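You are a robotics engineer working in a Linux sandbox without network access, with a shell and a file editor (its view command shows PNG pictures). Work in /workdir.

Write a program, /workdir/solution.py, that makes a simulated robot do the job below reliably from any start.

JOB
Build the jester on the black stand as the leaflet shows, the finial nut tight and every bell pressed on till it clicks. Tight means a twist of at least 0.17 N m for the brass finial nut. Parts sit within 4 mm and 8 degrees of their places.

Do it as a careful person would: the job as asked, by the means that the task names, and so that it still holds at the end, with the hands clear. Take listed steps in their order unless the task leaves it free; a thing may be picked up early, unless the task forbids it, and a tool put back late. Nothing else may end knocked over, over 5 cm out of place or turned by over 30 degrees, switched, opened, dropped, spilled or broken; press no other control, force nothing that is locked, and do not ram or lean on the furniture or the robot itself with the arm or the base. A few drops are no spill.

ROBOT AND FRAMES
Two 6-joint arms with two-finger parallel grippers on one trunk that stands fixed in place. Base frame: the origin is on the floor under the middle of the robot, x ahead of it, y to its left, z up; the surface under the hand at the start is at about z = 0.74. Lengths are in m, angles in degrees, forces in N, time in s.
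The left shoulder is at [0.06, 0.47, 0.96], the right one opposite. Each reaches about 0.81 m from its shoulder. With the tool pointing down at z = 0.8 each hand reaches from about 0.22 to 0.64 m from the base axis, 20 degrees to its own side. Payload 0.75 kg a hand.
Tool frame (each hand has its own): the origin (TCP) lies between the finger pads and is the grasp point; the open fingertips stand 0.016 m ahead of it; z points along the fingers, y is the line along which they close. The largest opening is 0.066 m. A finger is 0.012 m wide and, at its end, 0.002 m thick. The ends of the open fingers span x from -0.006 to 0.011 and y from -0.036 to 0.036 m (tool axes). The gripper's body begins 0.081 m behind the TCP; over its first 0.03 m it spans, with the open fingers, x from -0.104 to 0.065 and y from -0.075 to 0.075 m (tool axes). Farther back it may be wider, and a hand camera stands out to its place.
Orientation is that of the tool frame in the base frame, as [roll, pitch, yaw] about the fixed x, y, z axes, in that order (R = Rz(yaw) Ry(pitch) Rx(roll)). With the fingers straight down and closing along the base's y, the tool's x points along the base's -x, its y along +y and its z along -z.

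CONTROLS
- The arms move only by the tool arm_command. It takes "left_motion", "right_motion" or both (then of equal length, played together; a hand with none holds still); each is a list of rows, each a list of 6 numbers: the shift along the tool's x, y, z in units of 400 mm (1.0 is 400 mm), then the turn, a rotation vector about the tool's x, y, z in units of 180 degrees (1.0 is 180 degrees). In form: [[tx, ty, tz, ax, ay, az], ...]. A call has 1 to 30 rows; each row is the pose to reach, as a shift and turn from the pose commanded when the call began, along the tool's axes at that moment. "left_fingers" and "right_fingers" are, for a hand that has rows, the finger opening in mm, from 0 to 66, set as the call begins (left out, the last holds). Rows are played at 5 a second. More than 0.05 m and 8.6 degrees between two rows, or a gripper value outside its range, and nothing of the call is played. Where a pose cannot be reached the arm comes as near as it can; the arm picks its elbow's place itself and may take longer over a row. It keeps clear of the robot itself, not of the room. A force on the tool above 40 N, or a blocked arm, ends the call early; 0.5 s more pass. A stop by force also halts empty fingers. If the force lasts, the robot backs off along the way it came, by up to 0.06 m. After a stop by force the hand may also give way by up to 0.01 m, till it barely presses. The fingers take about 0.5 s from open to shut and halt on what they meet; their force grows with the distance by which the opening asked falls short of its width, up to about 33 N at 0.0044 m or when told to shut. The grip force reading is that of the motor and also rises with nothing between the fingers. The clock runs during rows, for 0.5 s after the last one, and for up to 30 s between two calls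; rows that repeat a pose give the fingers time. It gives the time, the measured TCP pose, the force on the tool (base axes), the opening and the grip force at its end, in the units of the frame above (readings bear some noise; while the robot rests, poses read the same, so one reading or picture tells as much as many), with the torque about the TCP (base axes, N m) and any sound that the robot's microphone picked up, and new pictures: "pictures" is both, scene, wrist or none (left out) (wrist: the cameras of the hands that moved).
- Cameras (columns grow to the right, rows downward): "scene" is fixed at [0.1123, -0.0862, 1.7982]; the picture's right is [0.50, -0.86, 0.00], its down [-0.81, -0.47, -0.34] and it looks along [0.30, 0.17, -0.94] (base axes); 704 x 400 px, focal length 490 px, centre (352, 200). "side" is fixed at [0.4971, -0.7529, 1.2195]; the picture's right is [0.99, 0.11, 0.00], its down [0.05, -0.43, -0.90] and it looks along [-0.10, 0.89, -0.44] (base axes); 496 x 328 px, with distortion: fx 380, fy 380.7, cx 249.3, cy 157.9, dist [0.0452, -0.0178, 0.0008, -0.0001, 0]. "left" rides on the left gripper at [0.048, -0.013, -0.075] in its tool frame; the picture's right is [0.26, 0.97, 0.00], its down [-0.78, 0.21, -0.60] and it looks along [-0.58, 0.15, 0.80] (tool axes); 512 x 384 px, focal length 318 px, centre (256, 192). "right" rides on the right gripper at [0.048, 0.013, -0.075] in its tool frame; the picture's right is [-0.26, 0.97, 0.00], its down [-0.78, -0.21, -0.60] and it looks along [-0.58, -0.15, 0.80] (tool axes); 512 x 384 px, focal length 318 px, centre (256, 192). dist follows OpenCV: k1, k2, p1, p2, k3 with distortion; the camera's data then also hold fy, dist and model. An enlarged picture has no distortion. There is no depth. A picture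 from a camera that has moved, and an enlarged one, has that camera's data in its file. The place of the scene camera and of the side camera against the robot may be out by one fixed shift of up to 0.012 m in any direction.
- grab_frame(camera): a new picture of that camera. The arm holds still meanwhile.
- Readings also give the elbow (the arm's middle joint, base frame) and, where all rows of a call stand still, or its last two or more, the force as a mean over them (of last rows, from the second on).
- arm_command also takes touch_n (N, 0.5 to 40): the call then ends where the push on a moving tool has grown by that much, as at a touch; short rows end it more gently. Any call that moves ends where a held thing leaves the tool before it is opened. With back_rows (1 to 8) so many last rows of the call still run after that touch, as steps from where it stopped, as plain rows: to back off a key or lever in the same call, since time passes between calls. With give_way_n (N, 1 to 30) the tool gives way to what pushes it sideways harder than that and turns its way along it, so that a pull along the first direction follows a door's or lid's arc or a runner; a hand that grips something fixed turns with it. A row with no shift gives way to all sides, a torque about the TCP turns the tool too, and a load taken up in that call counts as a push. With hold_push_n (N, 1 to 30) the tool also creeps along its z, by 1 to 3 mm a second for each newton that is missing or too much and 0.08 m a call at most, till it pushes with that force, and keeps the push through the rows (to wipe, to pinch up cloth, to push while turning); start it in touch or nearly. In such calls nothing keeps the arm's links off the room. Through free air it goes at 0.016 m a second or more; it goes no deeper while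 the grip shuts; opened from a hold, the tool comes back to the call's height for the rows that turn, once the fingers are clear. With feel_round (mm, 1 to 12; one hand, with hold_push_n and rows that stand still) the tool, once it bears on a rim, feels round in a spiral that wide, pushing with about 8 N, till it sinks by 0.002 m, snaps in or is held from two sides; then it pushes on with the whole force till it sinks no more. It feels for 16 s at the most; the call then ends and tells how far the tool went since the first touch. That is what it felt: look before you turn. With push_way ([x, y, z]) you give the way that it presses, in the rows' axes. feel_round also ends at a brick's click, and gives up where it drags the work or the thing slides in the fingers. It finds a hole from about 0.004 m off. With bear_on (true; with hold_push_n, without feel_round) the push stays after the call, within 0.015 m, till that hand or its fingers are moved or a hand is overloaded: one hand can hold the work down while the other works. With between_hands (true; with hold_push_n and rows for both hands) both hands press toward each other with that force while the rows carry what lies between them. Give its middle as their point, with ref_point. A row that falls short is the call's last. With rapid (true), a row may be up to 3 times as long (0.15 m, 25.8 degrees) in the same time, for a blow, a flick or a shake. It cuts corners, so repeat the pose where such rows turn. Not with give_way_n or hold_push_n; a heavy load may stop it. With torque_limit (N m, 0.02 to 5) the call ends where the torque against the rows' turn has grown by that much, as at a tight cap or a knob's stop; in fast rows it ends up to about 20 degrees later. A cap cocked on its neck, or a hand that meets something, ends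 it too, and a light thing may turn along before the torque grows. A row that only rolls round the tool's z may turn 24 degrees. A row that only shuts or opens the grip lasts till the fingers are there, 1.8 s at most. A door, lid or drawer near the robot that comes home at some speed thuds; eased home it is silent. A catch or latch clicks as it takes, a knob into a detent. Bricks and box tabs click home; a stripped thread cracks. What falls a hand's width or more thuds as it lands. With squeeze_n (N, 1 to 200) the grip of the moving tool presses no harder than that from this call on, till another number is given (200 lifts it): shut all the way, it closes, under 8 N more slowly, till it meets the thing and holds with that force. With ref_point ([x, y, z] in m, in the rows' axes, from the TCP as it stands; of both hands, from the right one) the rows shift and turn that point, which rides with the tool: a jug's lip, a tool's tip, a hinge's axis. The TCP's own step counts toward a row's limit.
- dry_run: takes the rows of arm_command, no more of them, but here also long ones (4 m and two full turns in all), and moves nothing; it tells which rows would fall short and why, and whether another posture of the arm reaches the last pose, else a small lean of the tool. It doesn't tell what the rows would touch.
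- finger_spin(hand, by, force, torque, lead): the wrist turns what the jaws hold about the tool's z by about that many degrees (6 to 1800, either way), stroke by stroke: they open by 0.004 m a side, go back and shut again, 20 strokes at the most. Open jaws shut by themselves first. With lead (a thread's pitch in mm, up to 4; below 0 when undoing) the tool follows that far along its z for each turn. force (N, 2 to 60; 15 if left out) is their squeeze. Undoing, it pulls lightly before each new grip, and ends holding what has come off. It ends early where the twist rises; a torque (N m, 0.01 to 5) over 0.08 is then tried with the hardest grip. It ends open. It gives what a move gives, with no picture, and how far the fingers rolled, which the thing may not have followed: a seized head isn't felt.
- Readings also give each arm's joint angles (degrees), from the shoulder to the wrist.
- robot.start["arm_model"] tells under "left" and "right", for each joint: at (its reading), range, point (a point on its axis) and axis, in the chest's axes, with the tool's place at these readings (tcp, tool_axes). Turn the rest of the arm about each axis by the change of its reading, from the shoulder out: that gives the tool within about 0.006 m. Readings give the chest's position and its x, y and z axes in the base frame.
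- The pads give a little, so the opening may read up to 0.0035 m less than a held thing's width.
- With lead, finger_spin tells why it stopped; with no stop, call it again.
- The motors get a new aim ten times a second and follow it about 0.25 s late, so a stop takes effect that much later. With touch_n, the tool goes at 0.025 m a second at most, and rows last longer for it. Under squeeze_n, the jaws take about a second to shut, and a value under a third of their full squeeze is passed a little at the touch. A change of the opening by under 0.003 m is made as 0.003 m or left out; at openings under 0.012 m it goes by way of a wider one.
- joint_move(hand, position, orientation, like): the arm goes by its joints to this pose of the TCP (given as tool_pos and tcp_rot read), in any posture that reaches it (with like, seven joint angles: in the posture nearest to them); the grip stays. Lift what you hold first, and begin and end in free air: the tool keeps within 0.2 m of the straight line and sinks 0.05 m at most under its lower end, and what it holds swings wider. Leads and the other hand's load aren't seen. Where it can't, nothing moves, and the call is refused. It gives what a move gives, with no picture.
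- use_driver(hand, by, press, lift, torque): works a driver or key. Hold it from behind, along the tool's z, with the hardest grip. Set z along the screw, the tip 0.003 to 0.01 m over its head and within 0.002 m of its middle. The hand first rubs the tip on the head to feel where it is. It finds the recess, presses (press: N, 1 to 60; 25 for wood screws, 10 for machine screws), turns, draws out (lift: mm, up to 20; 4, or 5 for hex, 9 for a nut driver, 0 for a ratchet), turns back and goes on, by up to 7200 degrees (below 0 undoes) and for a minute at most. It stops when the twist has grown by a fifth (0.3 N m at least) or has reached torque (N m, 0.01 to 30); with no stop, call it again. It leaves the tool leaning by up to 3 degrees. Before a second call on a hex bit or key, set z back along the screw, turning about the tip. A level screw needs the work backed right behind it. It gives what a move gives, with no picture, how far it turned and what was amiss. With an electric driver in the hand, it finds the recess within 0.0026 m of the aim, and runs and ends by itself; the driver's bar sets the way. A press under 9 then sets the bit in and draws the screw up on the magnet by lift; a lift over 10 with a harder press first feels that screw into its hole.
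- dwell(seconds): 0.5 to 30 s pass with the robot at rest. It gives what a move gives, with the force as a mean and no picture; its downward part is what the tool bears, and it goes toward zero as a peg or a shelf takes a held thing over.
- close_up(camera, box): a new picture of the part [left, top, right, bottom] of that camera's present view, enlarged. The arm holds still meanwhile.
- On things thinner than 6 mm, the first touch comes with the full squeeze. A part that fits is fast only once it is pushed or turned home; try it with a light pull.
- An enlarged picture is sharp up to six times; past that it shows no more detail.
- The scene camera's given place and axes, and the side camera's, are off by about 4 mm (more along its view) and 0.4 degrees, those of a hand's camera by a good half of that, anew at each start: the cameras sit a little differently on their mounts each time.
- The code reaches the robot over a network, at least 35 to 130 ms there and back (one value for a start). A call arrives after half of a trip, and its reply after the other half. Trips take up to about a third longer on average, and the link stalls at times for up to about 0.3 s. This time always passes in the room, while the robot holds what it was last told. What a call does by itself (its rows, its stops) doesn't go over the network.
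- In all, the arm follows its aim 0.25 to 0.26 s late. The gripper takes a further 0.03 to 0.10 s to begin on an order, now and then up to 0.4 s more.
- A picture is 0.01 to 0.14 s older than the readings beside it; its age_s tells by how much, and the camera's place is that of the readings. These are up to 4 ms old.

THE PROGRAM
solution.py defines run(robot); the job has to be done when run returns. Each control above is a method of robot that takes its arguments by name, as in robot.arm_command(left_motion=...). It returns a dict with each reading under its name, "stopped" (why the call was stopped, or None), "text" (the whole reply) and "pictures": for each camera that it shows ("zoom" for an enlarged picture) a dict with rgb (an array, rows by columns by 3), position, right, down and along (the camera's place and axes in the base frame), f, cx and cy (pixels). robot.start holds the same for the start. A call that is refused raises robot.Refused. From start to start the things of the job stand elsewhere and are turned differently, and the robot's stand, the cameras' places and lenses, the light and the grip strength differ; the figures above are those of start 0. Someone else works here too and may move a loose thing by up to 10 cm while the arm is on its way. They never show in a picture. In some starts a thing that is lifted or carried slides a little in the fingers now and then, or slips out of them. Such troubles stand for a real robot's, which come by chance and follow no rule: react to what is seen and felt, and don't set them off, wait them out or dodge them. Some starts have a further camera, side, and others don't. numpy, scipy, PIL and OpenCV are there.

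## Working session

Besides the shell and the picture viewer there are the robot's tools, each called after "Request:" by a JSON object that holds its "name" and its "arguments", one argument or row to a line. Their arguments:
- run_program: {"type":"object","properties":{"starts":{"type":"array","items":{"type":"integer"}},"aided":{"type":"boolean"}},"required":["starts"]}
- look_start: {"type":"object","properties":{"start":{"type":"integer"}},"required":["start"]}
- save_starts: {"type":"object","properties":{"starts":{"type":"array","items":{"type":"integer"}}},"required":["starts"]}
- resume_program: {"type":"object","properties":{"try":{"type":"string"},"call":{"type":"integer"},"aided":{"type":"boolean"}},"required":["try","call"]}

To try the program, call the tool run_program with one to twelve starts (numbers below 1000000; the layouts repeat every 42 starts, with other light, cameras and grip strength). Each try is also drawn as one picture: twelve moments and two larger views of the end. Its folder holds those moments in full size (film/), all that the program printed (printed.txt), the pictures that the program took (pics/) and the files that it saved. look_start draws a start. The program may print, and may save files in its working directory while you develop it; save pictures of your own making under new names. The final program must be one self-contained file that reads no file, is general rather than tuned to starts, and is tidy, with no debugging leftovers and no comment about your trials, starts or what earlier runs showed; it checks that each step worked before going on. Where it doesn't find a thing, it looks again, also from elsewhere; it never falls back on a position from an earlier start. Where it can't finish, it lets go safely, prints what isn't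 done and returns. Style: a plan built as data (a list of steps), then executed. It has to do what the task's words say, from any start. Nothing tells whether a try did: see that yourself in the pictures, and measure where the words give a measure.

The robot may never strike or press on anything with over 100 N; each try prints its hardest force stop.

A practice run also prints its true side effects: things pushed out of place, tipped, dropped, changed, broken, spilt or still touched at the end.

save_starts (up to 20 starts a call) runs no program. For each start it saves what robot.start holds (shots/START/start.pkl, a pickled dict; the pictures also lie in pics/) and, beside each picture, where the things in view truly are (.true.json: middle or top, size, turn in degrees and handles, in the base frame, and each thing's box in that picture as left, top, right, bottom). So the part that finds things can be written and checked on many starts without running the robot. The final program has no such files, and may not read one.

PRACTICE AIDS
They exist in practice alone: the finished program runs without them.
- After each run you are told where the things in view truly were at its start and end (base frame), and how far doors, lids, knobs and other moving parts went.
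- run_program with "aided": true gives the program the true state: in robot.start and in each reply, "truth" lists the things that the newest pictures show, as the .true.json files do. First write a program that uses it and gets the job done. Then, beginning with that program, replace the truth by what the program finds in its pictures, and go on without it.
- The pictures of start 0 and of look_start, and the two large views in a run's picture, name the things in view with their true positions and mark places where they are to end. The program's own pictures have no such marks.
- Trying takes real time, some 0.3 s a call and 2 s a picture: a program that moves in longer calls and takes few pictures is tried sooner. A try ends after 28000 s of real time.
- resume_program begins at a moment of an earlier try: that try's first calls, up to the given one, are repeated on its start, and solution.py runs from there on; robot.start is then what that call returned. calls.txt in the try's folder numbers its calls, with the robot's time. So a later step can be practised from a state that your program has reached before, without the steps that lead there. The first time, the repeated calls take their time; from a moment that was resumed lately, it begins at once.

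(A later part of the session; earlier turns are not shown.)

```bash
cd /workdir && cat src/c_chain.py src/d_picture.py
```

```text
# ---------------------------------------------------------------- kinematics

JOINT_AXES = (Z, Y, Y, X, Y, X)
TOOL_AXES = axes(-Z, Y, X, np.zeros(3))
JOINT_LIMITS = np.array([[-170, -95, 22, -165, 14, -168], [170, 67, 170, 165, 121, 168]]) * DEG


class Chain:
    """An arm's geometry: as its motors read it, and as it truly is once calibrated."""

    def __init__(self, model, chest):
        points = np.array(model['point'])
        self.shoulder = points[1] + chest
        self.upper, self.fore = norm(points[3] - points[1]), norm(points[5] - points[3])
        self.hand = norm(model['tcp'] - points[5])
        rise = points[3] - points[1]
        self.crook = np.arctan2(dot(np.cross(Z, rise), model['axis'][1]), rise[2]) - model['at'][1] * DEG
        self.links = [shift(self.shoulder), np.eye(4),
                      shift(carry(turn(Y, self.crook), self.upper * Z)) @ turn(Y, -np.pi / 2),
                      shift(self.fore * X), np.eye(4), np.eye(4), shift(self.hand * X) @ TOOL_AXES]
        self.mount = self.seat = np.eye(4)
        self.errors = np.zeros((7, 6))
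        doubt = np.tile([1 * MM] * 3 + [0.15 * DEG] * 3, (7, 1))
        doubt[:6, 3:] += np.array(JOINT_AXES) * np.array([[1], [1], [1], [3], [3], [4]]) * DEG
        doubt[0] = [15 * MM, 15 * MM, 5 * MM, 0.5 * DEG, 0.5 * DEG, 1.5 * DEG]
        doubt[6] = [2.5 * MM] * 3 + [0.25 * DEG] * 3
        self.doubt = doubt.ravel()
        self.covariance = np.diag(self.doubt ** 2)

    def frames(self, q, true=True):
        """The frame before each joint, then the tool's."""
        out, pose = [], np.eye(4)
        flaws = frame(self.errors[:, 3:] * true, self.errors[:, :3] * true)
        for k, axis in enumerate(JOINT_AXES):
            pose = pose @ (self.links[k] @ flaws[k])
            out.append(pose)
            pose = pose @ turn(axis, q[..., k])
        return out + [pose @ self.links[6]]

    def tool(self, q, true=True):
        return self.frames(q, true)[6]

    @property
    def lens(self):
        """The camera's true frame in the tool's."""
        return self.mount @ self.seat @ frame(self.errors[6, 3:], self.errors[6, :3])

    def jacobian(self, q, point=(0, 0, 0)):
        """Shift and turn, for each joint, of a point that rides with the tool."""
        frames = self.frames(q)
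        ways = np.array([swing(f, axis) for f, axis in zip(frames, JOINT_AXES)])
        arms = carry(frames[6], point) - origin(np.array(frames[:6]))
        return np.vstack([np.cross(ways, arms).T, ways.T])

    def read_joints(self, pose):
        """Joint angles at which the motors read this tool pose; elbow up and wrist bent down."""
        wrist = origin(pose) - self.hand * pose[..., :3, 2] - self.shoulder
        far = norm(wrist, axis=-1)
        bend = np.arccos(np.clip((far ** 2 - self.upper ** 2 - self.fore ** 2) / (2 * self.upper * self.fore), -1, 1))
        lean = np.arccos(wrist[..., 2] / far) - np.arctan2(self.fore * np.sin(bend),
                                                           self.upper + self.fore * np.cos(bend))
        waist = azimuth(wrist)
        r = turn(Y, np.pi / 2 - lean - bend) @ turn(Z, -waist) @ pose @ TOOL_AXES.T
        return np.stack([waist, lean - self.crook, bend + self.crook, np.arctan2(r[..., 1, 0], -r[..., 2, 0]),
                         np.arccos(np.clip(r[..., 0, 0], -1, 1)), np.arctan2(r[..., 0, 1], r[..., 0, 2])], -1)

    def joints(self, pose):
        """Joint angles that truly bring the tool to this pose."""
        q = self.read_joints(pose)
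        for _ in range(3):
            q = self.read_joints(pose @ inverse(self.tool(q)) @ self.tool(q, true=False))
        return q

    def predict(self, q):
        """The camera's true pose, and how it depends on the errors."""
        frames = self.frames(q)
        camera = frames[6] @ self.lens
        blocks = []
        for f in frames[:6] + [camera]:
            ways = np.broadcast_to(swing(f, np.eye(3)), camera[..., :3, :3].shape)
            blocks.append(np.block([[ways, 0 * ways], [np.cross(ways, origin(camera - f)[..., None, :]), ways]]))
        return camera, np.concatenate(blocks, -2).swapaxes(-1, -2)

    def calibrate(self, sightings):
        """Fits the errors to (joint angles, camera pose seen, its covariance); returns each one's misfit."""
        q, seen, covariances = map(np.array, zip(*sightings))
        weights = np.linalg.inv(covariances + READING_NOISE)
        for wariness in (0, 0, 0.05, 0.05):
            cameras, slopes = self.predict(q)
            offs = gap(cameras, seen)
            misfits = np.einsum('ni,nij,nj->n', offs, weights, offs)
            weighted = slopes.swapaxes(1, 2) @ weights / (1 + wariness * misfits)[:, None, None]
            self.covariance = np.linalg.inv(np.diag(self.doubt ** -2.) + (weighted @ slopes).sum(0))
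            pull = np.einsum('nij,nj->i', weighted, offs) - self.errors.ravel() / self.doubt ** 2
            self.errors = self.errors + (self.covariance @ pull).reshape(7, 6)
        return misfits


READING_NOISE = spread(0.25 * MM, 0.05)


def leeway(q):
    """How far the nearest joint is from its limit."""
    return np.minimum(q - JOINT_LIMITS[0], JOINT_LIMITS[1] - q).min(-1)


def strain(q):
    """How awkward a posture is; infinite where the arm cannot take it."""
    cost = (q[..., 3] / 1.6) ** 2 + (q[..., 5] / 2.8) ** 2 + np.exp(-leeway(q) / (12 * DEG))
    return np.where(leeway(q) > 0, cost, np.inf)


# ---------------------------------------------------------------- pictures and the mat's grid

GRID_PITCH = 0.05
GRID_LINES = (np.array([-150.5, -100, -50, 0, 50, 100, 150.5]) * MM,
              np.r_[-390.8, np.arange(-350, 351, 50), 390.2] * MM)
MAT_COLOUR = np.array([110., 126., 126.])


def stated_pose(data):
    pose = axes(data['right'], data['down'], data['along'], data['position'])
    return frame(rotvec_of(pose), origin(pose))


def sample(image, uv):
    """Bilinear samples of an image at a stack of pixel places; nothing outside."""
    flat = np.clip(uv.reshape(-1, 2), -9, 9999).astype(np.float32)
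    rows = np.resize(flat, (len(flat) // 1024 + 1, 1024, 2))
    values = cv2.remap(image, rows, None, cv2.INTER_LINEAR)
    return values.reshape((-1,) + image.shape[2:])[:len(flat)].reshape(uv.shape[:-1] + image.shape[2:])


def ramp(value, low, high):
    return np.clip((value - low) / (high - low), 0, 1)


def likenesses(colours):
    """For each paint, how well these colours go with it (0 to 1)."""
    if not colours.size:
        return np.zeros((MAT + 1,) + colours.shape[:-1])
    hue, depth, light = np.moveaxis(cv2.cvtColor(colours, cv2.COLOR_RGB2HSV), -1, 0)

    def tint(middle, half, least):
        return ramp(abs(wrapped(hue - middle, 360)), 1.5 * half, half) * ramp(depth, least - 0.12, least)

    pale = ramp(depth, 0.36, 0.26)
    return np.array([np.ones_like(hue), tint(272, 22, 0.3), tint(47, 14, 0.58), tint(353, 14, 0.42),
                     tint(148, 22, 0.42), pale * ramp(light, 95, 135), ramp(light, 110, 70),
                     tint(36, 13, 0.25) * ramp(depth, 0.75, 0.62), pale * tint(175, 60, 0.06)])


class Picture:
    """A picture with its camera's pose, its colours balanced by gain."""

    def __init__(self, data, pose, gain=1.):
        self.rgb = (data['rgb'] * gain).astype(np.float32)
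        self.focal = data['f']
        self.centre = np.array([data['cx'], data['cy']]) - 0.5
        self.size = np.array(self.rgb.shape[1::-1])
        self.pose = pose
        self.hands = []
        self.slack = 0.4 * MM
        self.blurs = {}

    def blurred(self, stride):
        level = round(2 * np.log2(stride))
        if level not in self.blurs:
            self.blurs[level] = cv2.GaussianBlur(self.rgb, (0, 0), 0.6 * 2 ** (level / 2))
        return self.blurs[level]

    def project(self, points):
        local = (points - origin(self.pose)) @ self.pose[:3, :3]
        return local[..., :2] / np.maximum(local[..., 2:], 1e-4) * self.focal + self.centre

    def shows(self, uv, margin=2):
        return ((uv > margin) & (uv < self.size - 1 - margin)).all(-1)

    def local_rays(self, uv):
        return np.concatenate([(uv - self.centre) / self.focal, np.ones(uv.shape[:-1] + (1,))], -1)

    def on_level(self, uv, height):
        return on_level(self.pose, self.local_rays(uv), height)

    def pixels(self, stride):
        rows, columns = np.mgrid[0:self.size[1]:stride, 0:self.size[0]:stride]
        return np.stack([columns.ravel(), rows.ravel()], -1)

    def ground(self):
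        """+1 where the picture has the mat's colour, -1 where it has the table's."""
        red, green, blue = np.moveaxis(cv2.GaussianBlur(self.rgb, (0, 0), 1.5) + 1, -1, 0)
        mat = (red < 1.15 * blue) & (blue < 1.4 * red) & (green ** 2 > 1.04 * red * blue) & (abs(green - 125) < 55)
        wood = (red > 1.25 * blue) & (red < 2.1 * blue) & (green > 95)
        return mat.astype(np.float32) - wood

    def grid_points(self, reach):
        """Middles of the thin light lines on the mat, and the direction across each."""
        width = max(1.3, 0.0005 * self.focal / reach)
        light = cv2.GaussianBlur(np.log(self.rgb.sum(2) + 10), (0, 0), width)
        dy, dx = np.gradient(light)
        (dxy, dxx), dyy = np.gradient(dx), np.gradient(dy, axis=0)
        angle = 0.5 * np.arctan2(-2 * dxy, dyy - dxx)
        split = np.hypot((dxx - dyy) / 2, dxy)
        curve = (dxx + dyy) / 2 - split - 1e-9
        offset = -(dx * np.cos(angle) + dy * np.sin(angle)) / curve
        on_mat = cv2.erode((self.ground() > 0).astype(np.uint8), np.ones((int(7 * width),) * 2), borderValue=0) > 0
        strength = -curve * width ** 2
        floor = max(0.007, 3 * np.median(abs(strength[on_mat]))) if on_mat.any() else 1
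        rows, columns = np.nonzero(on_mat & (abs(offset) < 0.55) & (strength > floor) & (split > -0.3 * curve))
        across = np.stack([np.cos(angle[rows, columns]), np.sin(angle[rows, columns])], -1)
        return np.stack([columns, rows], -1) + across * offset[rows, columns, None], across


def on_level(pose, local_rays, height):
    """Where rays from a camera meet a level plane."""
    rays, start = swing(pose, local_rays), origin(pose)[..., None, :]
    return start + rays * (height - start[..., 2:]) / np.minimum(rays[..., 2:], -1e-3)


def find_mat(picture):
    """The mat's frame as a fixed camera shows it, and the share of the mat that is seen."""
    cell = 4 * MM
    xs, ys = np.arange(0.1, 0.85, cell), np.arange(-0.8, 0.9, cell)
    ground = picture.ground()
    inner = tuple(int(n) | 1 for n in 2 * MAT_HALF[::-1] / cell)
    outer = tuple(n + 12 for n in inner)
    places = np.stack(np.broadcast_arrays(xs[:, None], ys, MAT_Z), -1)
    found = []
    for yaw in np.arange(-8, 8.1, 0.5) * DEG:
        turned = carry(turn(Z, yaw), places)
        plan = sample(ground, picture.project(turned))
        inside = cv2.boxFilter(plan, -1, inner, normalize=False)
        score = 2 * inside - cv2.boxFilter(plan, -1, outer, normalize=False)
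        best = np.unravel_index(score.argmax(), score.shape)
        found.append((score[best], frame(yaw * Z, turned[best]), inside[best] / np.prod(inner)))
    return max(found, key=lambda f: f[0])[1:]


def grid_guess(picture, rays, along, pose):
    """A first camera pose over the mat (in its frame) when the given one may be several degrees out."""
    tilts = np.arange(-6, 6.1, 2)
    poses = nudged(pose, lattice([0], [0], [-0.006, 0.006], tilts * DEG, tilts * DEG, np.arange(-12, 12.1, 1.5) * DEG))
    stride = len(rays) // 700 + 1
    rays, along = rays[::stride], along[::stride]
    run = abs(on_level(pose, along, 0) - on_level(pose, rays, 0))
    family = np.stack([run[:, 0] < run[:, 1], run[:, 0] >= run[:, 1]], -1)
    waves = (np.exp(2j * np.pi / GRID_PITCH * on_level(poses, rays, 0)[..., :2]) * family).sum(1)
    best = abs(waves).sum(1).argmax()
    slides = (lattice([-1, 0, 1], [-1, 0, 1]) - np.angle(waves[best]) / (2 * np.pi)) * GRID_PITCH
    pixels = picture.pixels(4)
    places = on_level(poses[best], picture.local_rays(pixels), 0)[:, :2]
    inside = (abs(places + slides[:, None]) < MAT_HALF).all(-1)
    agreement = inside @ sample(picture.ground(), pixels) - 2000 * norm(slides, axis=1)
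    return shift(np.r_[slides[agreement.argmax()], 0]) @ poses[best]


def locate_on_grid(picture, mat, covariance):
    """The camera's pose as the mat's grid shows it, with its covariance; None if the grid doesn't tell."""
    start = pose = inverse(mat) @ picture.pose
    uv, across = picture.grid_points(1.2 * pose[2, 3])
    near = norm(on_level(pose, picture.local_rays(uv), 0) - origin(pose), axis=1) < min(0.55, 3.5 * pose[2, 3])
    if near.sum() < 150:
        return None
    uv, across = uv[near], across[near]
    rays, along = picture.local_rays(uv), picture.local_rays(uv + across[:, ::-1] * [-1, 1])
    beside = picture.local_rays(uv + across)
    if np.trace(covariance[3:, 3:]) > (1.2 * DEG) ** 2:
        pose = grid_guess(picture, rays, along, pose)
    prior = np.linalg.inv(100 * covariance)
    for tolerance in (6, 5, 4, 3, 2, 1.5, 1, 0.7, 0.5, 0.5):
        places = on_level(pose, rays, 0)
        run = abs(unit(on_level(pose, along, 0) - places))
        normals = np.where(run[:, :1] < run[:, 1:2], X, Y)
        offs = [places[:, k, None] - GRID_LINES[k] for k in (0, 1)]
        offs = np.stack([o[np.arange(len(o)), abs(o).argmin(1)] for o in offs], -1)
        pixel = abs(dot(on_level(pose, beside, 0) - places, normals)) + 1e-6
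        misses = dot(offs, normals[:, :2]) / pixel
        arms = places - origin(pose)
        pushes = normals - Z * (dot(arms, normals) / arms[:, 2])[:, None]
        slope = np.hstack([pushes, np.cross(arms, pushes)]) / pixel[:, None]
        usable = (run[:, :2].min(1) < 0.3) & (abs(places[:, :2]) < MAT_HALF).all(1)
        weights = usable / (1 + (misses / tolerance) ** 2) ** 2 / 0.8 ** 2
        normal = slope.T @ (slope * weights[:, None]) + prior
        pose = nudged(pose, np.linalg.solve(normal, prior @ gap(pose, start) - slope.T @ (weights * misses)))
    if (usable & (abs(misses) < 0.8)).sum() < max(120, 0.4 * len(uv)):
        return None
    to_room = np.kron(np.eye(2), mat[:3, :3])
    return mat @ pose, to_room @ np.linalg.inv(normal) @ to_room.T
```

```bash
cd /workdir && cat src/e_fit.py src/f_arm.py
```

```text
# ---------------------------------------------------------------- fitting shapes to pictures

def nearest_faces(picture, bodies, uv):
    """Depth and paint of the nearest face of the (shape, pose) bodies at each pixel place."""
    depths, paints = np.full(len(uv), np.inf), np.full(len(uv), -1)
    for shape, pose in bodies if len(uv) else ():
        local = inverse(picture.pose) @ pose
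        middle = carry(local, shape.middle)
        rays = picture.local_rays(uv)
        near = np.nonzero(norm(np.cross(unit(rays), middle), axis=1) < shape.radius)[0]
        if not len(near):
            continue
        quads, normals = carry(local, shape.quads), swing(local, shape.normals)
        heights = dot(quads.mean(1), normals)
        faces = np.nonzero((heights < 0) & (quads[..., 2].min(1) > MM))[0]
        corners = quads[faces, :, :2] / quads[faces, :, 2:]
        (left, top), (right, bottom), (u, v) = corners.min(1).T, corners.max(1).T, rays[near, :2].T[..., None]
        ray, face = np.nonzero((u > left) & (u < right) & (v > top) & (v < bottom))
        ray, spokes, face = near[ray], corners[face] - rays[near[ray], None, :2], faces[face]
        ahead = np.roll(spokes, -1, 1)
        inside = (spokes[..., 0] * ahead[..., 1] < spokes[..., 1] * ahead[..., 0]).all(1)
        ray, face = ray[inside], face[inside]
        depth = heights[face] / np.minimum(dot(rays[ray], normals[face]), -1e-9)
        depth = np.clip(depth, quads[face, :, 2].min(1), quads[face, :, 2].max(1))
        np.minimum.at(depths, ray, depth)
        first = depth == depths[ray]
        paints[ray[first]] = shape.paints[face[first]]
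    return depths, paints


class Edges:
    """Where a picture shows edges near those that a shape at a pose would have."""

    def __init__(self, picture, shape, pose, others, reach):
        eye = carry(inverse(pose), origin(picture.pose))
        facing = (dot(shape.normals, eye - shape.quads.mean(1)) > 0)[shape.sides]
        keep = np.nonzero(facing.any(1) & (shape.marked | ~facing.all(1)))[0]
        points = carry(pose, shape.points[keep])
        depth = (points - origin(picture.pose)) @ picture.pose[:3, 2]
        uv = picture.project(points)
        run = picture.project(points + swing(pose, shape.runs[keep])) - uv
        across = unit(run[:, ::-1] * [-1, 1])
        outward = (facing[keep, :1].astype(int) - facing[keep, 1:]) * across * 0.1 * MM * picture.focal / depth[:, None]
        seen = picture.shows(uv, 3) & (depth > 0.02)
        bodies = [(shape, pose)] + others + picture.hands
        seen[seen] = nearest_faces(picture, bodies, (uv + outward)[seen])[0] > depth[seen] - 0.7 * MM
        keep, points, depth, self.uv, self.across = keep[seen], points[seen], depth[seen], uv[seen], across[seen]
        self.index = keep
        self.pixel = norm(eye - shape.middle) / picture.focal
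        self.lengths = norm(run[seen], axis=1) * self.pixel

        stride = max(1., reach / self.pixel / 16, 0.12 * MM / self.pixel)
        self.step = stride * self.pixel
        half = int(reach / self.step) + 4
        lines = self.uv[:, None] + self.across[:, None] * np.arange(-half, half + 1)[:, None] * stride
        colours = sample(picture.blurred(stride), lines + np.multiply.outer([-0.4, 0, 0.4], run[seen, None])).mean(0)
        change = norm(colours[:, 2:] - colours[:, :-2], axis=-1)
        before, here, after = change[:, :-2], change[:, 1:-1], change[:, 2:]
        peaks = (here > before) & (here >= after) & picture.shows(lines[:, 2:-2], 2 * stride)
        self.places = (np.arange(2 - half, half - 1) + peaks * (after - before)
                       / np.maximum(4 * here - 2 * before - 2 * after, 1e-6)) * self.step
        logs = np.log(colours + 12)
        contrast = ((logs[:, 3:-1] - logs[:, 1:-3]) ** 2).sum(-1)
        floor = 0.07 ** 2 + 20 * (np.percentile(contrast, 30) if contrast.size else 0)
        self.strengths = peaks * contrast ** 2 / (contrast ** 2 + min(floor, 0.2 ** 2) ** 2)
        paints = np.where(facing[keep], shape.paints[shape.sides[keep]], ANY)
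        likeness = likenesses(colours)
        rows = np.arange(len(keep))
        for side, part in enumerate((slice(0, -4), slice(4, None))):
            own, other = paints[:, side], paints[:, 1 - side]
            self.strengths *= 0.1 + 0.9 * likeness[own, rows, part]
            self.strengths *= 1 - 0.6 * likeness[other, rows, part] * ((own != other) & (other != ANY))[:, None]

        lateral = np.c_[self.across, -dot(self.across, picture.local_rays(self.uv)[:, :2])]
        pushes = swing(picture.pose, lateral) * (self.pixel * picture.focal / depth)[:, None]
        self.slopes = np.hstack([pushes, np.cross(points - origin(pose), pushes)])

    def support(self, moves, blur):
        """The length of edge that is borne out after each of many sets of moves across the edges."""
        if not len(self.uv):
            return np.zeros(len(moves))
        width = max(0.7, blur / self.step)
        field = np.minimum(gaussian_filter1d(self.strengths, width, mode='constant') * 2.5 * width, 1)
        field = np.pad(field, ((0, 0), (1, 1)))
        columns = np.clip(np.round(moves / self.step).astype(int) + field.shape[1] // 2, 0, field.shape[1] - 1)
        return field[np.arange(len(field)), columns] @ self.lengths

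    def pulls(self, moves, blur):
        """How well each edge is borne out after these moves, and how much farther it should go."""
        misses = self.places - moves[:, None]
        shares = self.strengths * np.exp(-0.5 * misses ** 2 / (blur ** 2 + (0.6 * self.step) ** 2))
        total = shares.sum(1)
        return np.minimum(total, 1), (shares * misses).sum(1) / (total + 1e-9)


@dataclass
class Fit:
    pose: np.ndarray
    covariance: np.ndarray
    share: float
    length: float


def fit(shape, pose, freedom, pictures, others=(), rounds=3):
    """The pose that best suits the pictures' edges; freedom's rows are the likely steps away from the given one."""
    size = len(freedom)
    state, slips = np.zeros(size), np.zeros((len(pictures), 2))
    span = np.sqrt(((freedom[:, None, :3] + np.cross(freedom[:, None, 3:], swing(pose, shape.skin[::20]))) ** 2)
                   .sum(0).max(1).mean())
    reach = np.clip(2.5 * span, 1.5 * MM, 14 * MM)
    for stage in range(rounds):
        views = [Edges(picture, shape, pose, list(others), reach) for picture in pictures]
        slopes = []
        for k, (view, picture) in enumerate(zip(views, pictures)):
            slopes.append(np.zeros((len(view.uv), size + slips.size)))
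            slopes[k][:, :size] = view.slopes @ freedom.T
            slopes[k][:, size + 2 * k:size + 2 * k + 2] = view.across * picture.slack
        step = np.r_[np.zeros(size), slips.ravel()]
        if stage == 0 and span > MM:
            draws = np.random.default_rng(0).normal(size=(min(800, 10 * 3 ** size), size))
            for scale in (1.1, 0.45, 0.2):
                trials = step[:size] + np.r_[[0 * state], draws] * scale
                marks = sum(v.support(trials @ s[:, :size].T, span * scale / 4) for v, s in zip(views, slopes))
                step[:size] = trials[np.argmax((marks + 1e-9) * np.exp(-0.01 * (trials ** 2).sum(1)))]
        for blur in np.geomspace(reach / 5, max(reach / 14, 0.2 * MM), 6):
            normal, pull = np.eye(len(step)), -step - np.r_[state, 0 * slips.ravel()]
            length = 0.
            for view, slope in zip(views, slopes):
                borne, misses = view.pulls(slope @ step, blur)
                length += borne @ view.lengths
                weights = borne * view.lengths / (2 * MM) / (blur ** 2 + (0.6 * view.step) ** 2)
                normal, pull = normal + slope.T @ (slope * weights[:, None]), pull + slope.T @ (weights * misses)
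            step += np.linalg.solve(normal, pull)
        pose, state, slips = nudged(pose, step[:size] @ freedom), state + step[:size], step[size:]
        reach = max(reach / 3, 1.2 * MM)
    covariance = freedom.T @ np.linalg.inv(normal)[:size, :size] @ freedom
    return Fit(pose, covariance, length / (sum(view.lengths.sum() for view in views) + 5 * MM), length)


def free(metres, degrees, pose=np.eye(4), about=(0, 0, 0)):
    """Likely steps: along and about a frame's axes, the turns centred this far from the fitted origin."""
    ways = pose[:3, :3].T
    steps = np.block([[ways, np.zeros((3, 3))], [np.cross(about, ways), ways]])
    sizes = np.r_[np.broadcast_to(metres, 3), np.broadcast_to(degrees, 3) * DEG]
    return (steps * sizes[:, None])[sizes > 0]


# ---------------------------------------------------------------- driving an arm

class Arm:
    """Moves one arm along joint paths, making up for the friction in its joints."""

    def __init__(self, robot, side):
        self.robot, self.side = robot, side
        start = robot.start
        self.chain = Chain(start['arm_model'][side], np.round(start['chest position'], 3))
        self.held = self.grip = None
        self.note(start)
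        self.chain.mount = inverse(self.chain.tool(self.q)) @ stated_pose(start['pictures'][side])
        self.aim = self.q
        self.lag = np.zeros(6)
        self.bias = np.zeros((2, 6))
        self.forward = np.ones(6, int)
        self.gain = np.ones(3)
        self.sightings = []

    def note(self, reply):
        self.reply = reply
        angles = Rotation.from_euler('xyz', reply[self.side + '_tcp_rot'], degrees=True)
        self.q = self.chain.read_joints(frame(angles.as_rotvec(), reply[self.side + '_tool_pos']))
        self.width = reply[self.side + '_gripper_width']
        self.force = np.array(reply[self.side + '_force'])
        if self.held:
            self.held.pose = self.pose @ self.grip
        return reply

    @property
    def pose(self):
        return self.chain.tool(self.q)

    def take_aim(self):
        """Commands the present pose outright, so that the commanded pose is known again."""
        pose = self.chain.tool(self.q, true=False)
        self.aim, self.lag = self.q, np.zeros(6)
        self.note(self.robot.joint_move(
            hand=self.side, position=origin(pose).tolist(), like=self.reply[self.side + '_joint angles'],
            orientation=Rotation.from_matrix(pose[:3, :3]).as_euler('xyz', degrees=True).tolist()))

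    def play(self, aims, opening=None, **options):
        """Sends joint aims as rows; returns the words of the replies."""
        aims = self.paced([self.aim] + list(aims), 0.045, 8 * DEG)
        if opening is not None:
            options[self.side + '_fingers'] = float(np.clip(opening / MM, 0, 66))
        words = ''
        for first in range(0, len(aims), 30):
            batch = aims[first:first + 30]
            moves = inverse(self.chain.tool(self.aim, true=False)) @ self.chain.tool(batch, true=False)
            options[self.side + '_motion'] = np.hstack([origin(moves) / 0.4, rotvec_of(moves) / np.pi]).tolist()
            words += self.note(self.robot.arm_command(**options))['text']
            self.aim = batch[-1]
            if self.reply['stopped']:
                self.aim, self.lag = self.q, np.zeros(6)
                raise Setback('the %s arm was stopped: %s' % (self.side, self.reply['stopped']))
        return words

    def paced(self, path, length, angle):
        """The path after its first point, in steps no longer than given."""
        steps = []
        for a, b in zip(path, path[1:]):
            poses = self.chain.tool(np.linspace(a, b, 9))
            pieces = 8 * gap(poses[:-1], poses[1:])
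            count = max(norm(pieces[:, :3], axis=1).max() / length, norm(pieces[:, 3:], axis=1).max() / angle,
                        abs(b - a).max() / angle)
            steps.extend(np.linspace(a, b, int(count) + 2)[1:])
        return np.array(steps)

    def dead_band(self, q):
        """How far the aim leads each joint when it turns backward, and when it turns forward."""
        frames = self.chain.frames(q)
        load = norm(((origin(frames[3]) + origin(frames[6])) / 2 - self.chain.shoulder)[:2])
        return np.array([[-0.16, -0.9 - 3.1 * load, -0.75, -0.2, -0.18, -0.2],
                         [0.16, -0.17, -0.05, 0.2, 0.18, 0.2]]) * DEG + self.bias

    @property
    def goal(self):
        """The joint angles last asked for."""
        return self.aim - self.lag

    def led(self, path):
        """Aims that make the joints follow the path in spite of their friction."""
        aims, last = [], self.goal
        for q in path:
            moving = abs(q - last) > 1e-5
            self.forward = np.where(moving, q > last, self.forward)
            self.lag = np.where(moving, self.dead_band(q)[self.forward, range(6)], self.lag)
            aims.append(q + self.lag)
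            last = q
        return aims

    def follow(self, path, pace=0.04, **options):
        """Goes through the joint angles of the path, slowing down at each."""
        steps, last = [], self.goal
        for q in path:
            leg = np.r_[[last], self.paced([last, q], pace, 7 * DEG)]
            steps += list(leg[1:-1]) + [q + share * (leg[-2] - q) for share in (0.4, 0.1, 0)]
            last = q
        return self.play(self.led(steps + [last] * 2), **options)

    def line(self, end, count=4):
        """Joint angles along the straight way from the pose last asked for."""
        start = self.chain.tool(self.goal)
        path = self.chain.joints(nudged(start, np.linspace(0, 1, count + 1)[1:, None] * gap(start, end)))
        if leeway(path).min() < -4 * DEG:
            raise Setback('the %s arm does not reach there' % self.side)
        return path

    def glide(self, end, pace=0.005, **options):
        path = self.line(end, int(norm(origin(end - self.chain.tool(self.goal))) / pace) + 2)
        easing = [path[-1] + share * (path[-2] - path[-1]) for share in (0.4, 0.1, 0)]
        return self.play(self.led(list(path[:-1]) + easing), **options)

    def slide(self, by, pace=0.005, **options):
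        return self.glide(shift(by) @ self.chain.tool(self.goal), pace, **options)

    def fingers(self, opening, rows=4, **options):
        return self.play([self.aim] * rows, opening, **options)

    def settle(self, pose, way, point=FINGERTIP, within=0.4 * MM, tries=5):
        """Closes in on a pose, each joint turning as it will further along the way, till a point is in line."""
        q, onward = self.chain.joints(shift([0 * way, 8 * MM * way]) @ pose)
        if leeway(q) < -4 * DEG:
            raise Setback('the %s arm does not reach there' % self.side)
        least = np.array([0.3, 0.3, 0.4, 0.7, 0.7, 0.8]) * DEG
        run_up = np.where(onward < q - 1e-6, -1, 1) * np.maximum(abs(onward - q), least)
        for _ in range(tries):
            start = list(self.paced([self.goal, q - 1.3 * run_up], 0.008, 4 * DEG))
            self.play(self.led(start + [q - run_up * share for share in (1.3, 1, 0.6, 0.3, 0.12, 0.03, 0, 0)]))
            self.bias[self.forward, range(6)] += np.clip(0.6 * (q - self.q), -0.3 * DEG, 0.3 * DEG)
            miss = carry(self.pose, point) - carry(pose, point)
            if norm(np.cross(miss, way)) < within and abs(miss @ way) < 3 * within:
                break
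        return miss

    def bodies(self, q=None, width=None):
        """The shapes of the fingers, the palm and the forearm, each with its pose."""
        frames = self.chain.frames(self.q if q is None else q)
        half = (self.width if width is None else width) / 2
        return ([(FINGERS[side], frames[6] @ shift(side * half * Y)) for side in FINGERS]
                + [(PALM, frames[6]), (FOREARM, frames[3] @ shift(-self.chain.fore * X))])
```

```bash
cd /workdir && cat src/g_bench.py src/i_handling.py
```

```text
# ---------------------------------------------------------------- the bench: what is where, and free ways

class Room:
    """What one arm has to keep clear of."""

    def __init__(self, bench, arm, ignore=()):
        self.bench, self.arm = bench, arm
        bodies = bench.bodies(arm.held, *ignore) + bench.other(arm).bodies()
        self.tree = cKDTree(np.concatenate([carry(pose, shape.skin) for shape, pose in bodies]), balanced_tree=False)

    def room_for(self, points):
        distances = self.tree.query(points, distance_upper_bound=0.045)[0]
        return np.minimum(distances, points[..., 2] - self.bench.floor(points)).min(-1)

    def clearance(self, q, width, laden=False):
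        """The least distance between the arm and anything else, for each of a stack of postures."""
        margins = (0, 0, 8 * MM, 18 * MM)
        rooms = [self.room_for(carry(pose, shape.skin)) - margin
                 for (shape, pose), margin in zip(self.arm.bodies(q, width), margins)]
        if laden and self.arm.held:
            load = thinned(self.arm.held.kind.shape.skin, 5 * MM)
            rooms.append(self.room_for(carry(self.arm.chain.tool(q) @ self.arm.grip, load)))
        return np.minimum(np.min(rooms, 0), 0.03)

    def route(self, goal, width):
        """A joint path to the goal that keeps well clear, except near its ends."""
        arm, chain, start = self.arm, self.arm.chain, self.arm.goal
        ends = np.array([start, goal])
        end_rooms = self.clearance(ends, width, True) - 1.5 * MM

        def raised(q, level, drawn_in):
            pose = chain.tool(q, true=False)
            inward = unit((chain.shoulder - origin(pose)) * [1, 1, 0])
            lifted = shift(max(level - pose[2, 3], 0) * Z + drawn_in * inward) @ pose
            return np.clip(chain.read_joints(lifted), *JOINT_LIMITS)

        def is_free(path):
            steps = arm.paced([start] + path, 0.015, 5 * DEG)
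            for some in (steps[2::5], steps):
                travelled = abs((some[:, None] - ends) * [0.5, 0.5, 0.35, 0.15, 0.2, 0.03]).max(-1)
                needed = np.minimum(0.022, (end_rooms + 0.25 * travelled).min(1))
                if len(some) and (self.clearance(some, width, True) < needed).any():
                    return False
            return True

        paths = [[goal]]
        for drawn_in, level in itertools.product((0, 0.08, 0.2), (0.83, 0.88, 0.94, 1, 1.06, 1.14)):
            first, last = raised(start, level, drawn_in), raised(goal, level, drawn_in)
            paths += [[first, goal], [last, goal], [first, last, goal],
                      [raised(start, level, 0), first, last, raised(goal, level, 0), goal]]
        for path in paths:
            if is_free(path):
                return path
        raise Setback('the %s arm has no free way' % arm.side)


class Bench:
    """The robot, and all that is known of the things before it."""

    def __init__(self, robot):
        self.robot = robot
        self.arms = [Arm(robot, side) for side in ('left', 'right')]
        self.mat = None
        self.things, self.fixtures = [], []

    def other(self, arm):
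        return self.arms[arm is self.arms[0]]

    def bodies(self, *without):
        return [thing.body for thing in self.things if thing not in without] + self.fixtures

    def on_mat(self, points, margin=0.):
        return (abs(carry(inverse(self.mat), points)[..., :2]) < MAT_HALF - margin).all(-1)

    def floor(self, points):
        return np.where(self.on_mat(points, -2 * MM), MAT_Z, TABLE_Z)

    def travel(self, arm, goal, opening=None):
        width = arm.width if opening is None else max(opening, arm.width)
        arm.follow(Room(self, arm).route(goal, width), 0.03 if arm.held else 0.04, opening=opening)

    def park(self, arm):
        posture = np.array([np.copysign(35, arm.chain.shoulder[1]), -20, 105, 0, 85, 0]) * DEG
        if abs(arm.goal - posture).max() > 5 * DEG:
            self.travel(arm, posture)

    def shoot(self, arm, point=None, radius=None):
        """A picture from the hand's camera, enlarged to so much round a point if one is given."""
        chain = arm.chain
        if point is None:
            data = self.robot.grab_frame(camera=arm.side)['pictures'][arm.side]
        else:
            whole = Picture(self.robot.start['pictures'][arm.side], arm.pose @ chain.lens)
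            half = np.clip(radius * whole.focal / norm(point - origin(whole.pose)) / whole.size[1], 1 / 12, 0.5)
            half = np.round(half * 128) / 128 * whole.size
            middle = np.clip(np.round(whole.project(point)), half, whole.size - half)
            box = np.r_[middle - half, middle + half].astype(int).tolist()
            data = self.robot.close_up(camera=arm.side, box=box)['pictures']['zoom']
        arm.q = chain.read_joints(stated_pose(data) @ inverse(chain.mount))
        picture = Picture(data, arm.pose @ chain.lens, arm.gain)
        picture.hands = arm.bodies()[:2] + self.other(arm).bodies()
        return picture

    def sight_grid(self, arm):
        """Takes a whole picture and improves the arm's calibration by the grid in it."""
        chain, picture = arm.chain, self.shoot(arm)
        slope = chain.predict(arm.q)[1]
        expected = slope @ chain.covariance @ slope.T + READING_NOISE
        seen = locate_on_grid(picture, self.mat, expected)
        if seen:
            off = gap(picture.pose, seen[0])
            if off @ np.linalg.solve(expected + seen[1], off) < 150:
                arm.sightings.append((arm.q, *seen))
                chain.calibrate(arm.sightings)
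                picture.pose = arm.pose @ chain.lens
        return picture

    def vantages(self, arm, point, distance, way):
        """Postures from which the camera looks at a point, the best for looking along the way first."""
        heading, tilt, roll = lattice(range(-180, 180, 20), range(0, 61, 10), range(-135, 181, 45)).T * DEG
        poses = tool_axes(heading + azimuth(point - arm.chain.shoulder), tilt, roll)
        sight = distance * unit([0, -0.33, 1])
        poses = shift(point - carry(poses @ arm.chain.lens, sight)) @ poses
        q = arm.chain.joints(poses)
        astray = np.arccos(np.clip(swing(poses @ arm.chain.lens, unit(sight)) @ unit(way), -1, 1))
        costs = strain(q) + (astray / (18 * DEG)) ** 2 + 0.1 * norm(q - arm.goal, axis=1)
        order = np.argsort(costs)[:min(60, np.isfinite(costs).sum())]
        return q[order], costs[order]

    def view(self, arm, thing, way, point=None, radius=None, distance=0.17):
        """Brings the camera to where it sees a thing, or so much of it round a point, and takes a close picture."""
        point = thing.middle if point is None else point
        radius = radius or thing.kind.shape.radius + 8 * MM
        probes = carry(thing.pose, thing.kind.shape.skin)
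        probes = probes[norm(probes - point, axis=1) < radius]
        probes = probes[::len(probes) // 40 + 1]
        room, options = Room(self, arm), []
        for farther in (0, 0.05, 0.11):
            for q, cost in zip(*self.vantages(arm, point, distance + farther, way)):
                cost += 12 * farther
                if options and cost > min(option[0] for option in options):
                    break
                if room.clearance(q, FULLY_OPEN) > 0.012:
                    camera = Picture(self.robot.start['pictures'][arm.side], arm.chain.predict(q)[0])
                    depths = nearest_faces(camera, self.bodies(thing), camera.project(probes))[0]
                    options.append((cost + 15 * np.mean(depths < carry(inverse(camera.pose), probes)[:, 2] - 0.01), q))
        if not options:
            raise Setback('the %s camera cannot get a view of the %s' % (arm.side, thing.kind.name))
        self.travel(arm, min(options, key=lambda option: option[0])[1], FULLY_OPEN)
        self.sight_grid(arm)
        return self.shoot(arm, point, radius)

    def refit(self, thing, freedom, pictures):
        return fit(*thing.body, freedom, pictures, self.bodies(thing))


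# ---------------------------------------------------------------- choosing grasps

def spread_for(width):
    return min(width + 12 * MM, FULLY_OPEN)


def backed(pose, distance):
    return pose @ shift(-np.multiply.outer(distance, Z))


def alike(kind, pose):
    """All the poses in which the kind of thing looks and fits the same."""
    return pose @ turn(Z, np.arange(kind.symmetry) * 2 * np.pi / kind.symmetry)


class Holds:
    """How well an arm can hold a thing by each grasp, at any of some poses and lifted from there."""

    def __init__(self, bench, arm, thing, poses, rise, grasps=None):
        self.arm, self.rise, self.room = arm, rise, Room(bench, arm, [thing])
        self.poses = np.reshape(poses, (-1, 4, 4))
        self.grasps = thing.kind.grasps if grasps is None else grasps
        self.widths = thing.kind.widths if grasps is None else [arm.width]
        tools = self.poses[:, None] @ self.grasps
        steep = tools[..., 2, 2] < -0.45
        self.strains = np.full(steep.shape, np.inf)
        if steep.any():
            self.strains[steep] = sum(strain(arm.chain.joints(shift(up * Z) @ tools[steep])) for up in (0, rise)) / 2
        self.costs = self.strains.min(0)
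        self.cramps = {}

    def pose(self, k):
        return self.poses[self.strains[:, k].argmin()]

    def cramp(self, k):
        """The cost of the nearness of other things to the hand; infinite if it would touch them."""
        if k not in self.cramps:
            tool, joints = self.pose(k) @ self.grasps[k], self.arm.chain.joints
            lifts = shift(np.linspace(0, self.rise, int(self.rise / 0.015) + 2)[:, None] * Z) @ tool
            free_by = self.room.clearance(joints(backed(tool, np.array([0, 0.012, 0.03]))), spread_for(self.widths[k]))
            if free_by.min() > 0.8 * MM:
                free_by = np.r_[free_by, self.room.clearance(joints(lifts), self.widths[k])]
            self.cramps[k] = np.inf if free_by.min() < 0.8 * MM else 2.5 * MM / free_by.min()
        return self.cramps[k]


def best_grasp(costs, *holds, patience=250):
    """The cost and number of the grasp that suits all the holds best."""
    costs = costs + sum(hold.costs for hold in holds)
    best = np.inf, None
    for k in np.argsort(costs)[:patience]:
        cost = costs[k]
        if cost + 0.3 >= best[0]:
            break
        for hold in holds:
            cost = cost + hold.cramp(k) if cost < best[0] else np.inf
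        best = min(best, (cost, k), key=lambda option: option[0])
    return best
```

```bash
cd /workdir && cat exp/dev0.py exp/h0.py exp/e8.py exp/e9.py exp/e10.py; cat lib.py
```

```text
import pickle,builtins,time,os,traceback
from PIL import Image
np.set_printoptions(linewidth=200,suppress=True,precision=2)
_lf=open('log.txt','w')
def print(*a): builtins.print(*a,file=_lf,flush=True)
def fmt(T): return np.r_[origin(T)/MM,Rotation.from_matrix(T[:3,:3]).as_euler('xyz',degrees=True)]
U6=np.array([MM]*3+[DEG]*3)
class Spy:
    def __init__(s,r): s.r=r; s.n=0; s.start=r.start; s.Refused=r.Refused
    def __getattr__(s,k):
        def f(**a):
            s.n+=1; o=getattr(s.r,k)(**a)
            for l in o['text'].split('\n'):
                if re.search('sound|click|thud|crack|stopped|left the|slip',l,re.I): print('   >>',s.n,l[:200])
            return o
        return f
_k=[0]
def show(name,pics,bodies,others=()):
    ims=[]
    for pic in pics:
        im=np.clip(pic.rgb,0,255).astype(np.uint8).copy()
        for i,(sh,po) in enumerate(bodies):
            e=Edges(pic,sh,po,list(others)+[b for j,b in enumerate(bodies) if j!=i],1.2*MM)
            b,m=e.pulls(np.zeros(len(e.uv)),0.25*MM)
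            for (u,v),w in zip(e.uv,b): cv2.circle(im,(int(u*16),int(v*16)),14,(0,255,0) if w>.3 else (255,0,255),-1,cv2.LINE_AA,4)
        cv2.putText(im,f'{_k[0]} {name}',(4,18),0,.6,(255,255,0),2); ims.append(cv2.resize(im,(512,384)))
    Image.fromarray(np.hstack(ims)).save(f'x{_k[0]:03d}_{name.split()[0]}.jpg',quality=90); _k[0]+=1
class _P(pickle.Pickler):
    def persistent_id(s,o):
        if isinstance(o,Spy): return 'robot'
        if isinstance(o,(Kind,Shape,type)):
            for k,v in globals().items():
                if v is o: return k
def save(obj,robot,name):
    with open(f'ck_{robot.n:04d}.pkl','wb') as f: _P(f).dump((obj,robot.start,robot.n))
    print('CHECKPOINT',robot.n,name)
def restore(robot):
    import glob
    t=robot.start['t']
    for f in sorted(glob.glob('/workdir/runs/*/ck_*.pkl'),key=os.path.getmtime,reverse=True):
        if RESUME in f:
            class U(pickle.Unpickler):
                def persistent_load(s,k): return robot if k=='robot' else globals()[k]
            obj,robot.start,robot.n=U(open(f,'rb')).load(); return obj
def rep(a,tag='',ref=None):
    r=a.reply; g=a.chain.tool(a.goal) if ref is None else ref
    print(f'{a.robot.n} {tag} goal z %.1f'%(g[2,3]/MM),'off',gap(g,a.pose)/U6,'F',a.force,'w %.1f'%(a.width/MM),'aim-q',(a.aim-a.q)/DEG)
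def pick(B,a,t,k):
    g,w=t.kind.grasps[k],t.kind.widths[k]
    B.travel(a,a.chain.joints(backed(t.pose@g,.05)),FULLY_OPEN); B.sight_grid(a); p=B.shoot(a,t.middle,t.kind.shape.radius+.008)
    f=B.refit(t,free([2*MM,2*MM,0],[0,0,0 if t.kind.symmetry==ROUND else 3]),[p]); print('pick',t.kind.name,f.share,gap(t.pose,f.pose)/U6,fmt(g)); t.pose=f.pose; show('pick',[p],[t.body])
    T=t.pose@g; a.glide(backed(T,.03),opening=spread_for(w)); print(a.settle(backed(T,.02),T[:3,2],within=.7*MM)/MM); a.glide(T); rep(a,'down')
    a.fingers(0); rep(a,'shut'); a.held,a.grip=t,inverse(a.pose)@t.pose; a.slide(.03*Z); rep(a,'up')
    inhand(B,a)
def inhand(B,a):
    t=a.held; p=B.shoot(a,t.middle,min(t.kind.shape.radius+.004,.04)); p.slack=.05*MM; t.pose=a.pose@a.grip
    f=B.refit(t,free(1*MM,[2,2,0 if t.kind.symmetry==ROUND else 2],t.pose,t.middle-origin(t.pose)),[p]); print('inhand %.2f'%f.share,gap(t.pose,f.pose)/U6,np.sqrt(np.diag(f.covariance))/U6); t.pose=f.pose; a.grip=inverse(a.pose)@t.pose; show('inhand',[p],[t.body])
def find(B,k): return [t for t in B.things if t.kind is k and not t.built][0]
LOG=[]
_note=Arm.note
def note(s,r):
    _note(s,r)
    return r
_play=Arm.play
def play(s,*a,**k):
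    try: return _play(s,*a,**k)
    finally: LOG.append((s.side,s.aim,s.q,s.chain.jacobian(s.q).T@np.r_[s.force,s.reply[s.side+'_torque']],s.forward,s.goal)); pickle.dump(LOG,open('LOG.pkl','wb'))
Arm.play=play
KINDS=[STAND,RUFF,FRILL,HEAD,CROWN,NUT,SILVER_BELL,GOLD_BELL,RED_HORN,GREEN_HORN]
def setup(robot):
    B=Bench(robot); d=robot.start['pictures']['scene']; B.mat,_=find_mat(Picture(d,stated_pose(d)))
    for t in robot.start['truth']:
        k=[k for k in KINDS if k.name in t['name']][0]
        if k not in HORNS and not t['tilt']: B.things.append(Thing(k,frame(Z*t['yaw']*DEG,[*t['centre'][:2],t['foot_top_z'][0]])))
    for a in B.arms: a.take_aim(); B.park(a)
    for a,c in zip(B.arms,([.5,.36,.75],[.4,-.16,.75])):
        ch=a.chain; c=np.array(c); pics=[]
        for k,(az,t,r) in enumerate(((0,-15,0),(60,-10,0),(-60,0,0),(30,20,100),(-30,20,-100),(0,35,0))):
            R=tool_axes(azimuth(c-ch.shoulder)+az*DEG,t*DEG,r*DEG); a.follow([np.clip(ch.joints(shift(c-carry(R@ch.lens,.33*Z))@R),*JOINT_LIMITS)]); p=B.sight_grid(a)
            if k==0:
                uv=p.pixels(4); a.gain=MAT_COLOUR/np.median(sample(p.rgb,uv[B.on_mat(p.on_level(uv,MAT_Z))]),0)
            p.pose=ch.mount; p.hands=[]; p.slack=1e-5; pics.append(p)
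        f=fit(OPEN,np.eye(4),free(2*MM,.25,about=origin(ch.mount)),pics[:3]); e=inverse(ch.mount)@inverse(f.pose)@ch.mount; print(f.share,fmt(e),ch.errors[6]/U6,len(a.sightings))
        ch.seat=e; ch.doubt[-6:]=[.4*MM]*3+[.1*DEG]*3; ch.errors[6]=0; print(ch.calibrate(a.sightings),ch.errors[6]/U6)
        B.park(a)
    return B
def run(robot):
    robot=Spy(robot); B=setup(robot); L,R=B.arms; S=B.things[0]; t0=S.pose.copy()
    p=B.view(L,S,[.3,-.3,-1],distance=.3); f=B.refit(S,free([8*MM,8*MM,0],0),[p]); show('stand',[p],[(S.kind.shape,f.pose)]); print(f.share,fmt(f.pose))
    for t in B.things: t.pose=shift(origin(f.pose-t0))@t.pose
    for a in (R,L):
        B.park(B.other(a)); h=azimuth(S.middle-a.chain.shoulder)
        ps=[B.view(a,S,swing(tool_axes(h+d*DEG,45*DEG),Z),carry(S.pose,.145*Z),.02,.15) for d in (-35,35)]
        f=B.refit(S,free([MM,MM,.2*MM],[0,0,4]),ps); S.pose=f.pose; show('post',ps,[S.body]); print(f.share,fmt(f.pose),np.sqrt(np.diag(f.covariance))/U6)
    B.park(R); L.fingers(None,1); save(B,robot,'setup')
RESUME='010_start3/ck_0051'
def run(robot):
    robot=Spy(robot); B=restore(robot); L,R=B.arms; S=B.things[0]; t=find(B,RUFF); a=L
    t0=time.time(); H=Holds(B,a,t,alike(RUFF,S.pose@shift(.038*Z)),.13); c,k=best_grasp(RUFF.costs,H,Holds(B,a,t,t.pose,.03)); print(c,k,time.time()-t0,H.cramp(k)); seat=H.pose(k)
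    pick(B,a,t,k)
    B.travel(a,a.chain.joints(shift(.135*Z)@seat@inverse(a.grip))); n=len(a.sightings); p=B.sight_grid(a); show('hover',[p],[t.body,S.body]); print('grid',len(a.sightings)-n); inhand(B,a)
    a.fingers(None,1); save((B,seat,k),robot,'hover')
    print(a.settle(shift(.120*Z)@seat@inverse(a.grip),-Z,origin(a.grip))/MM); rep(a,'settled')
    for d in (4,4,4,4,4,10,20,30,30,8,4,4):
        a.slide(-d*MM*Z,.003); rep(a,'%.1f'%((t.pose-seat)[2,3]/MM))
    inhand(B,a); a.slide(6*MM*Z); a.fingers(.042); a.held=None; t.pose=seat; t.built=True; rep(a,'open'); a.glide(backed(a.chain.tool(a.goal),.05))
    p=B.view(a,t,[.2,-.2,-1],distance=.24); f=B.refit(t,free(MM,1.5),[p]); print(f.share,gap(seat,f.pose)/U6); t.pose=f.pose; show('seated',[p],[t.body,S.body]); a.fingers(None,1); save(B,robot,'ruff')
RESUME='011_start3/ck_0086'
def run(robot):
    robot=Spy(robot); B=restore(robot); L,R=B.arms; S,ruff=B.things[:2]
    for i,off in enumerate((0,1.5,2.5)):
        t=find(B,SILVER_BELL); t0=time.time(); O=[]
        for a in B.arms:
            H=Holds(B,a,t,alike(t.kind,ruff.pose@shift(RUFF_PINS[i]*MM)),.02); O.append((*best_grasp(t.kind.costs,H,Holds(B,a,t,t.pose,.03)),H,a)); print(a.side,O[-1][:2],time.time()-t0)
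        c,k,H,a=min(O,key=lambda o:o[0]); seat=H.pose(k); B.park(B.other(a))
        pick(B,a,t,k)
        B.travel(a,a.chain.joints(shift(.02*Z)@seat@inverse(a.grip))); n=len(a.sightings); p=B.sight_grid(a); show('hover',[p],[t.body,ruff.body]); print('grid',len(a.sightings)-n); inhand(B,a)
        print(a.settle(shift(.006*Z+off*MM*X)@seat@inverse(a.grip),-Z,origin(a.grip))/MM); rep(a,'settled')
        for d in (3,3,2,2,2,2,3,3,3,3,3,3):
            try: w=a.slide(-d*MM*Z,.002)
            except Setback as e: print(e); a.take_aim(); break
            rep(a,str(origin(t.pose-seat)/MM))
            if 'click' in w: print(w); break
        inhand(B,a); a.glide(shift(1*MM*Z)@a.pose); rep(a,'relax'); a.fingers(.032); a.held=None; t.pose=seat; t.built=True; rep(a,'open'); a.glide(backed(a.chain.tool(a.goal),.05))
        p=B.view(a,t,unit((S.middle-t.middle)*[1,1,0])-Z*.7,distance=.17,radius=.03); f=B.refit(t,free(MM,[3,3,0]),[p]); print(f.share,gap(seat,f.pose)/U6); t.pose=f.pose; show('seated',[p],[t.body,ruff.body]); a.fingers(None,1); save(B,robot,'bell')
import glob,pickle,sys,time,os
for _f in sorted(glob.glob('/workdir/src/?_*.py')): exec(compile(open(_f).read(),_f,'exec'))
from mont import mont
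from plot import panel
from PIL import Image
np.set_printoptions(linewidth=200,suppress=True,precision=2)
def load(f): return pickle.load(open(f,'rb'))
def readpose(r,h): return frame(Rotation.from_euler('xyz',r[h+'_tcp_rot'],degrees=True).as_rotvec(),r[h+'_tool_pos'])
def overlay(pic,bodies,others=(),scale=1,gain=1.):
    im=np.clip(pic.rgb*gain,0,255).astype(np.uint8).copy()
    if scale!=1: im=cv2.resize(im,None,fx=scale,fy=scale,interpolation=cv2.INTER_CUBIC)
    for i,(sh,po) in enumerate(bodies):
        e=Edges(pic,sh,po,list(others)+[b for j,b in enumerate(bodies) if j!=i],1.2*MM)
        b,m=e.pulls(np.zeros(len(e.uv)),0.25*MM)
        for (u,v),w in zip(e.uv,b):
            cv2.circle(im,(int(((u+.5)*scale-.5)*16),int(((v+.5)*scale-.5)*16)),14,(0,255,0) if w>.3 else (255,0,255),-1,cv2.LINE_AA,4)
    return im
def fmt(T): return np.r_[origin(T)/MM,Rotation.from_matrix(T[:3,:3]).as_euler('xyz',degrees=True)]
```

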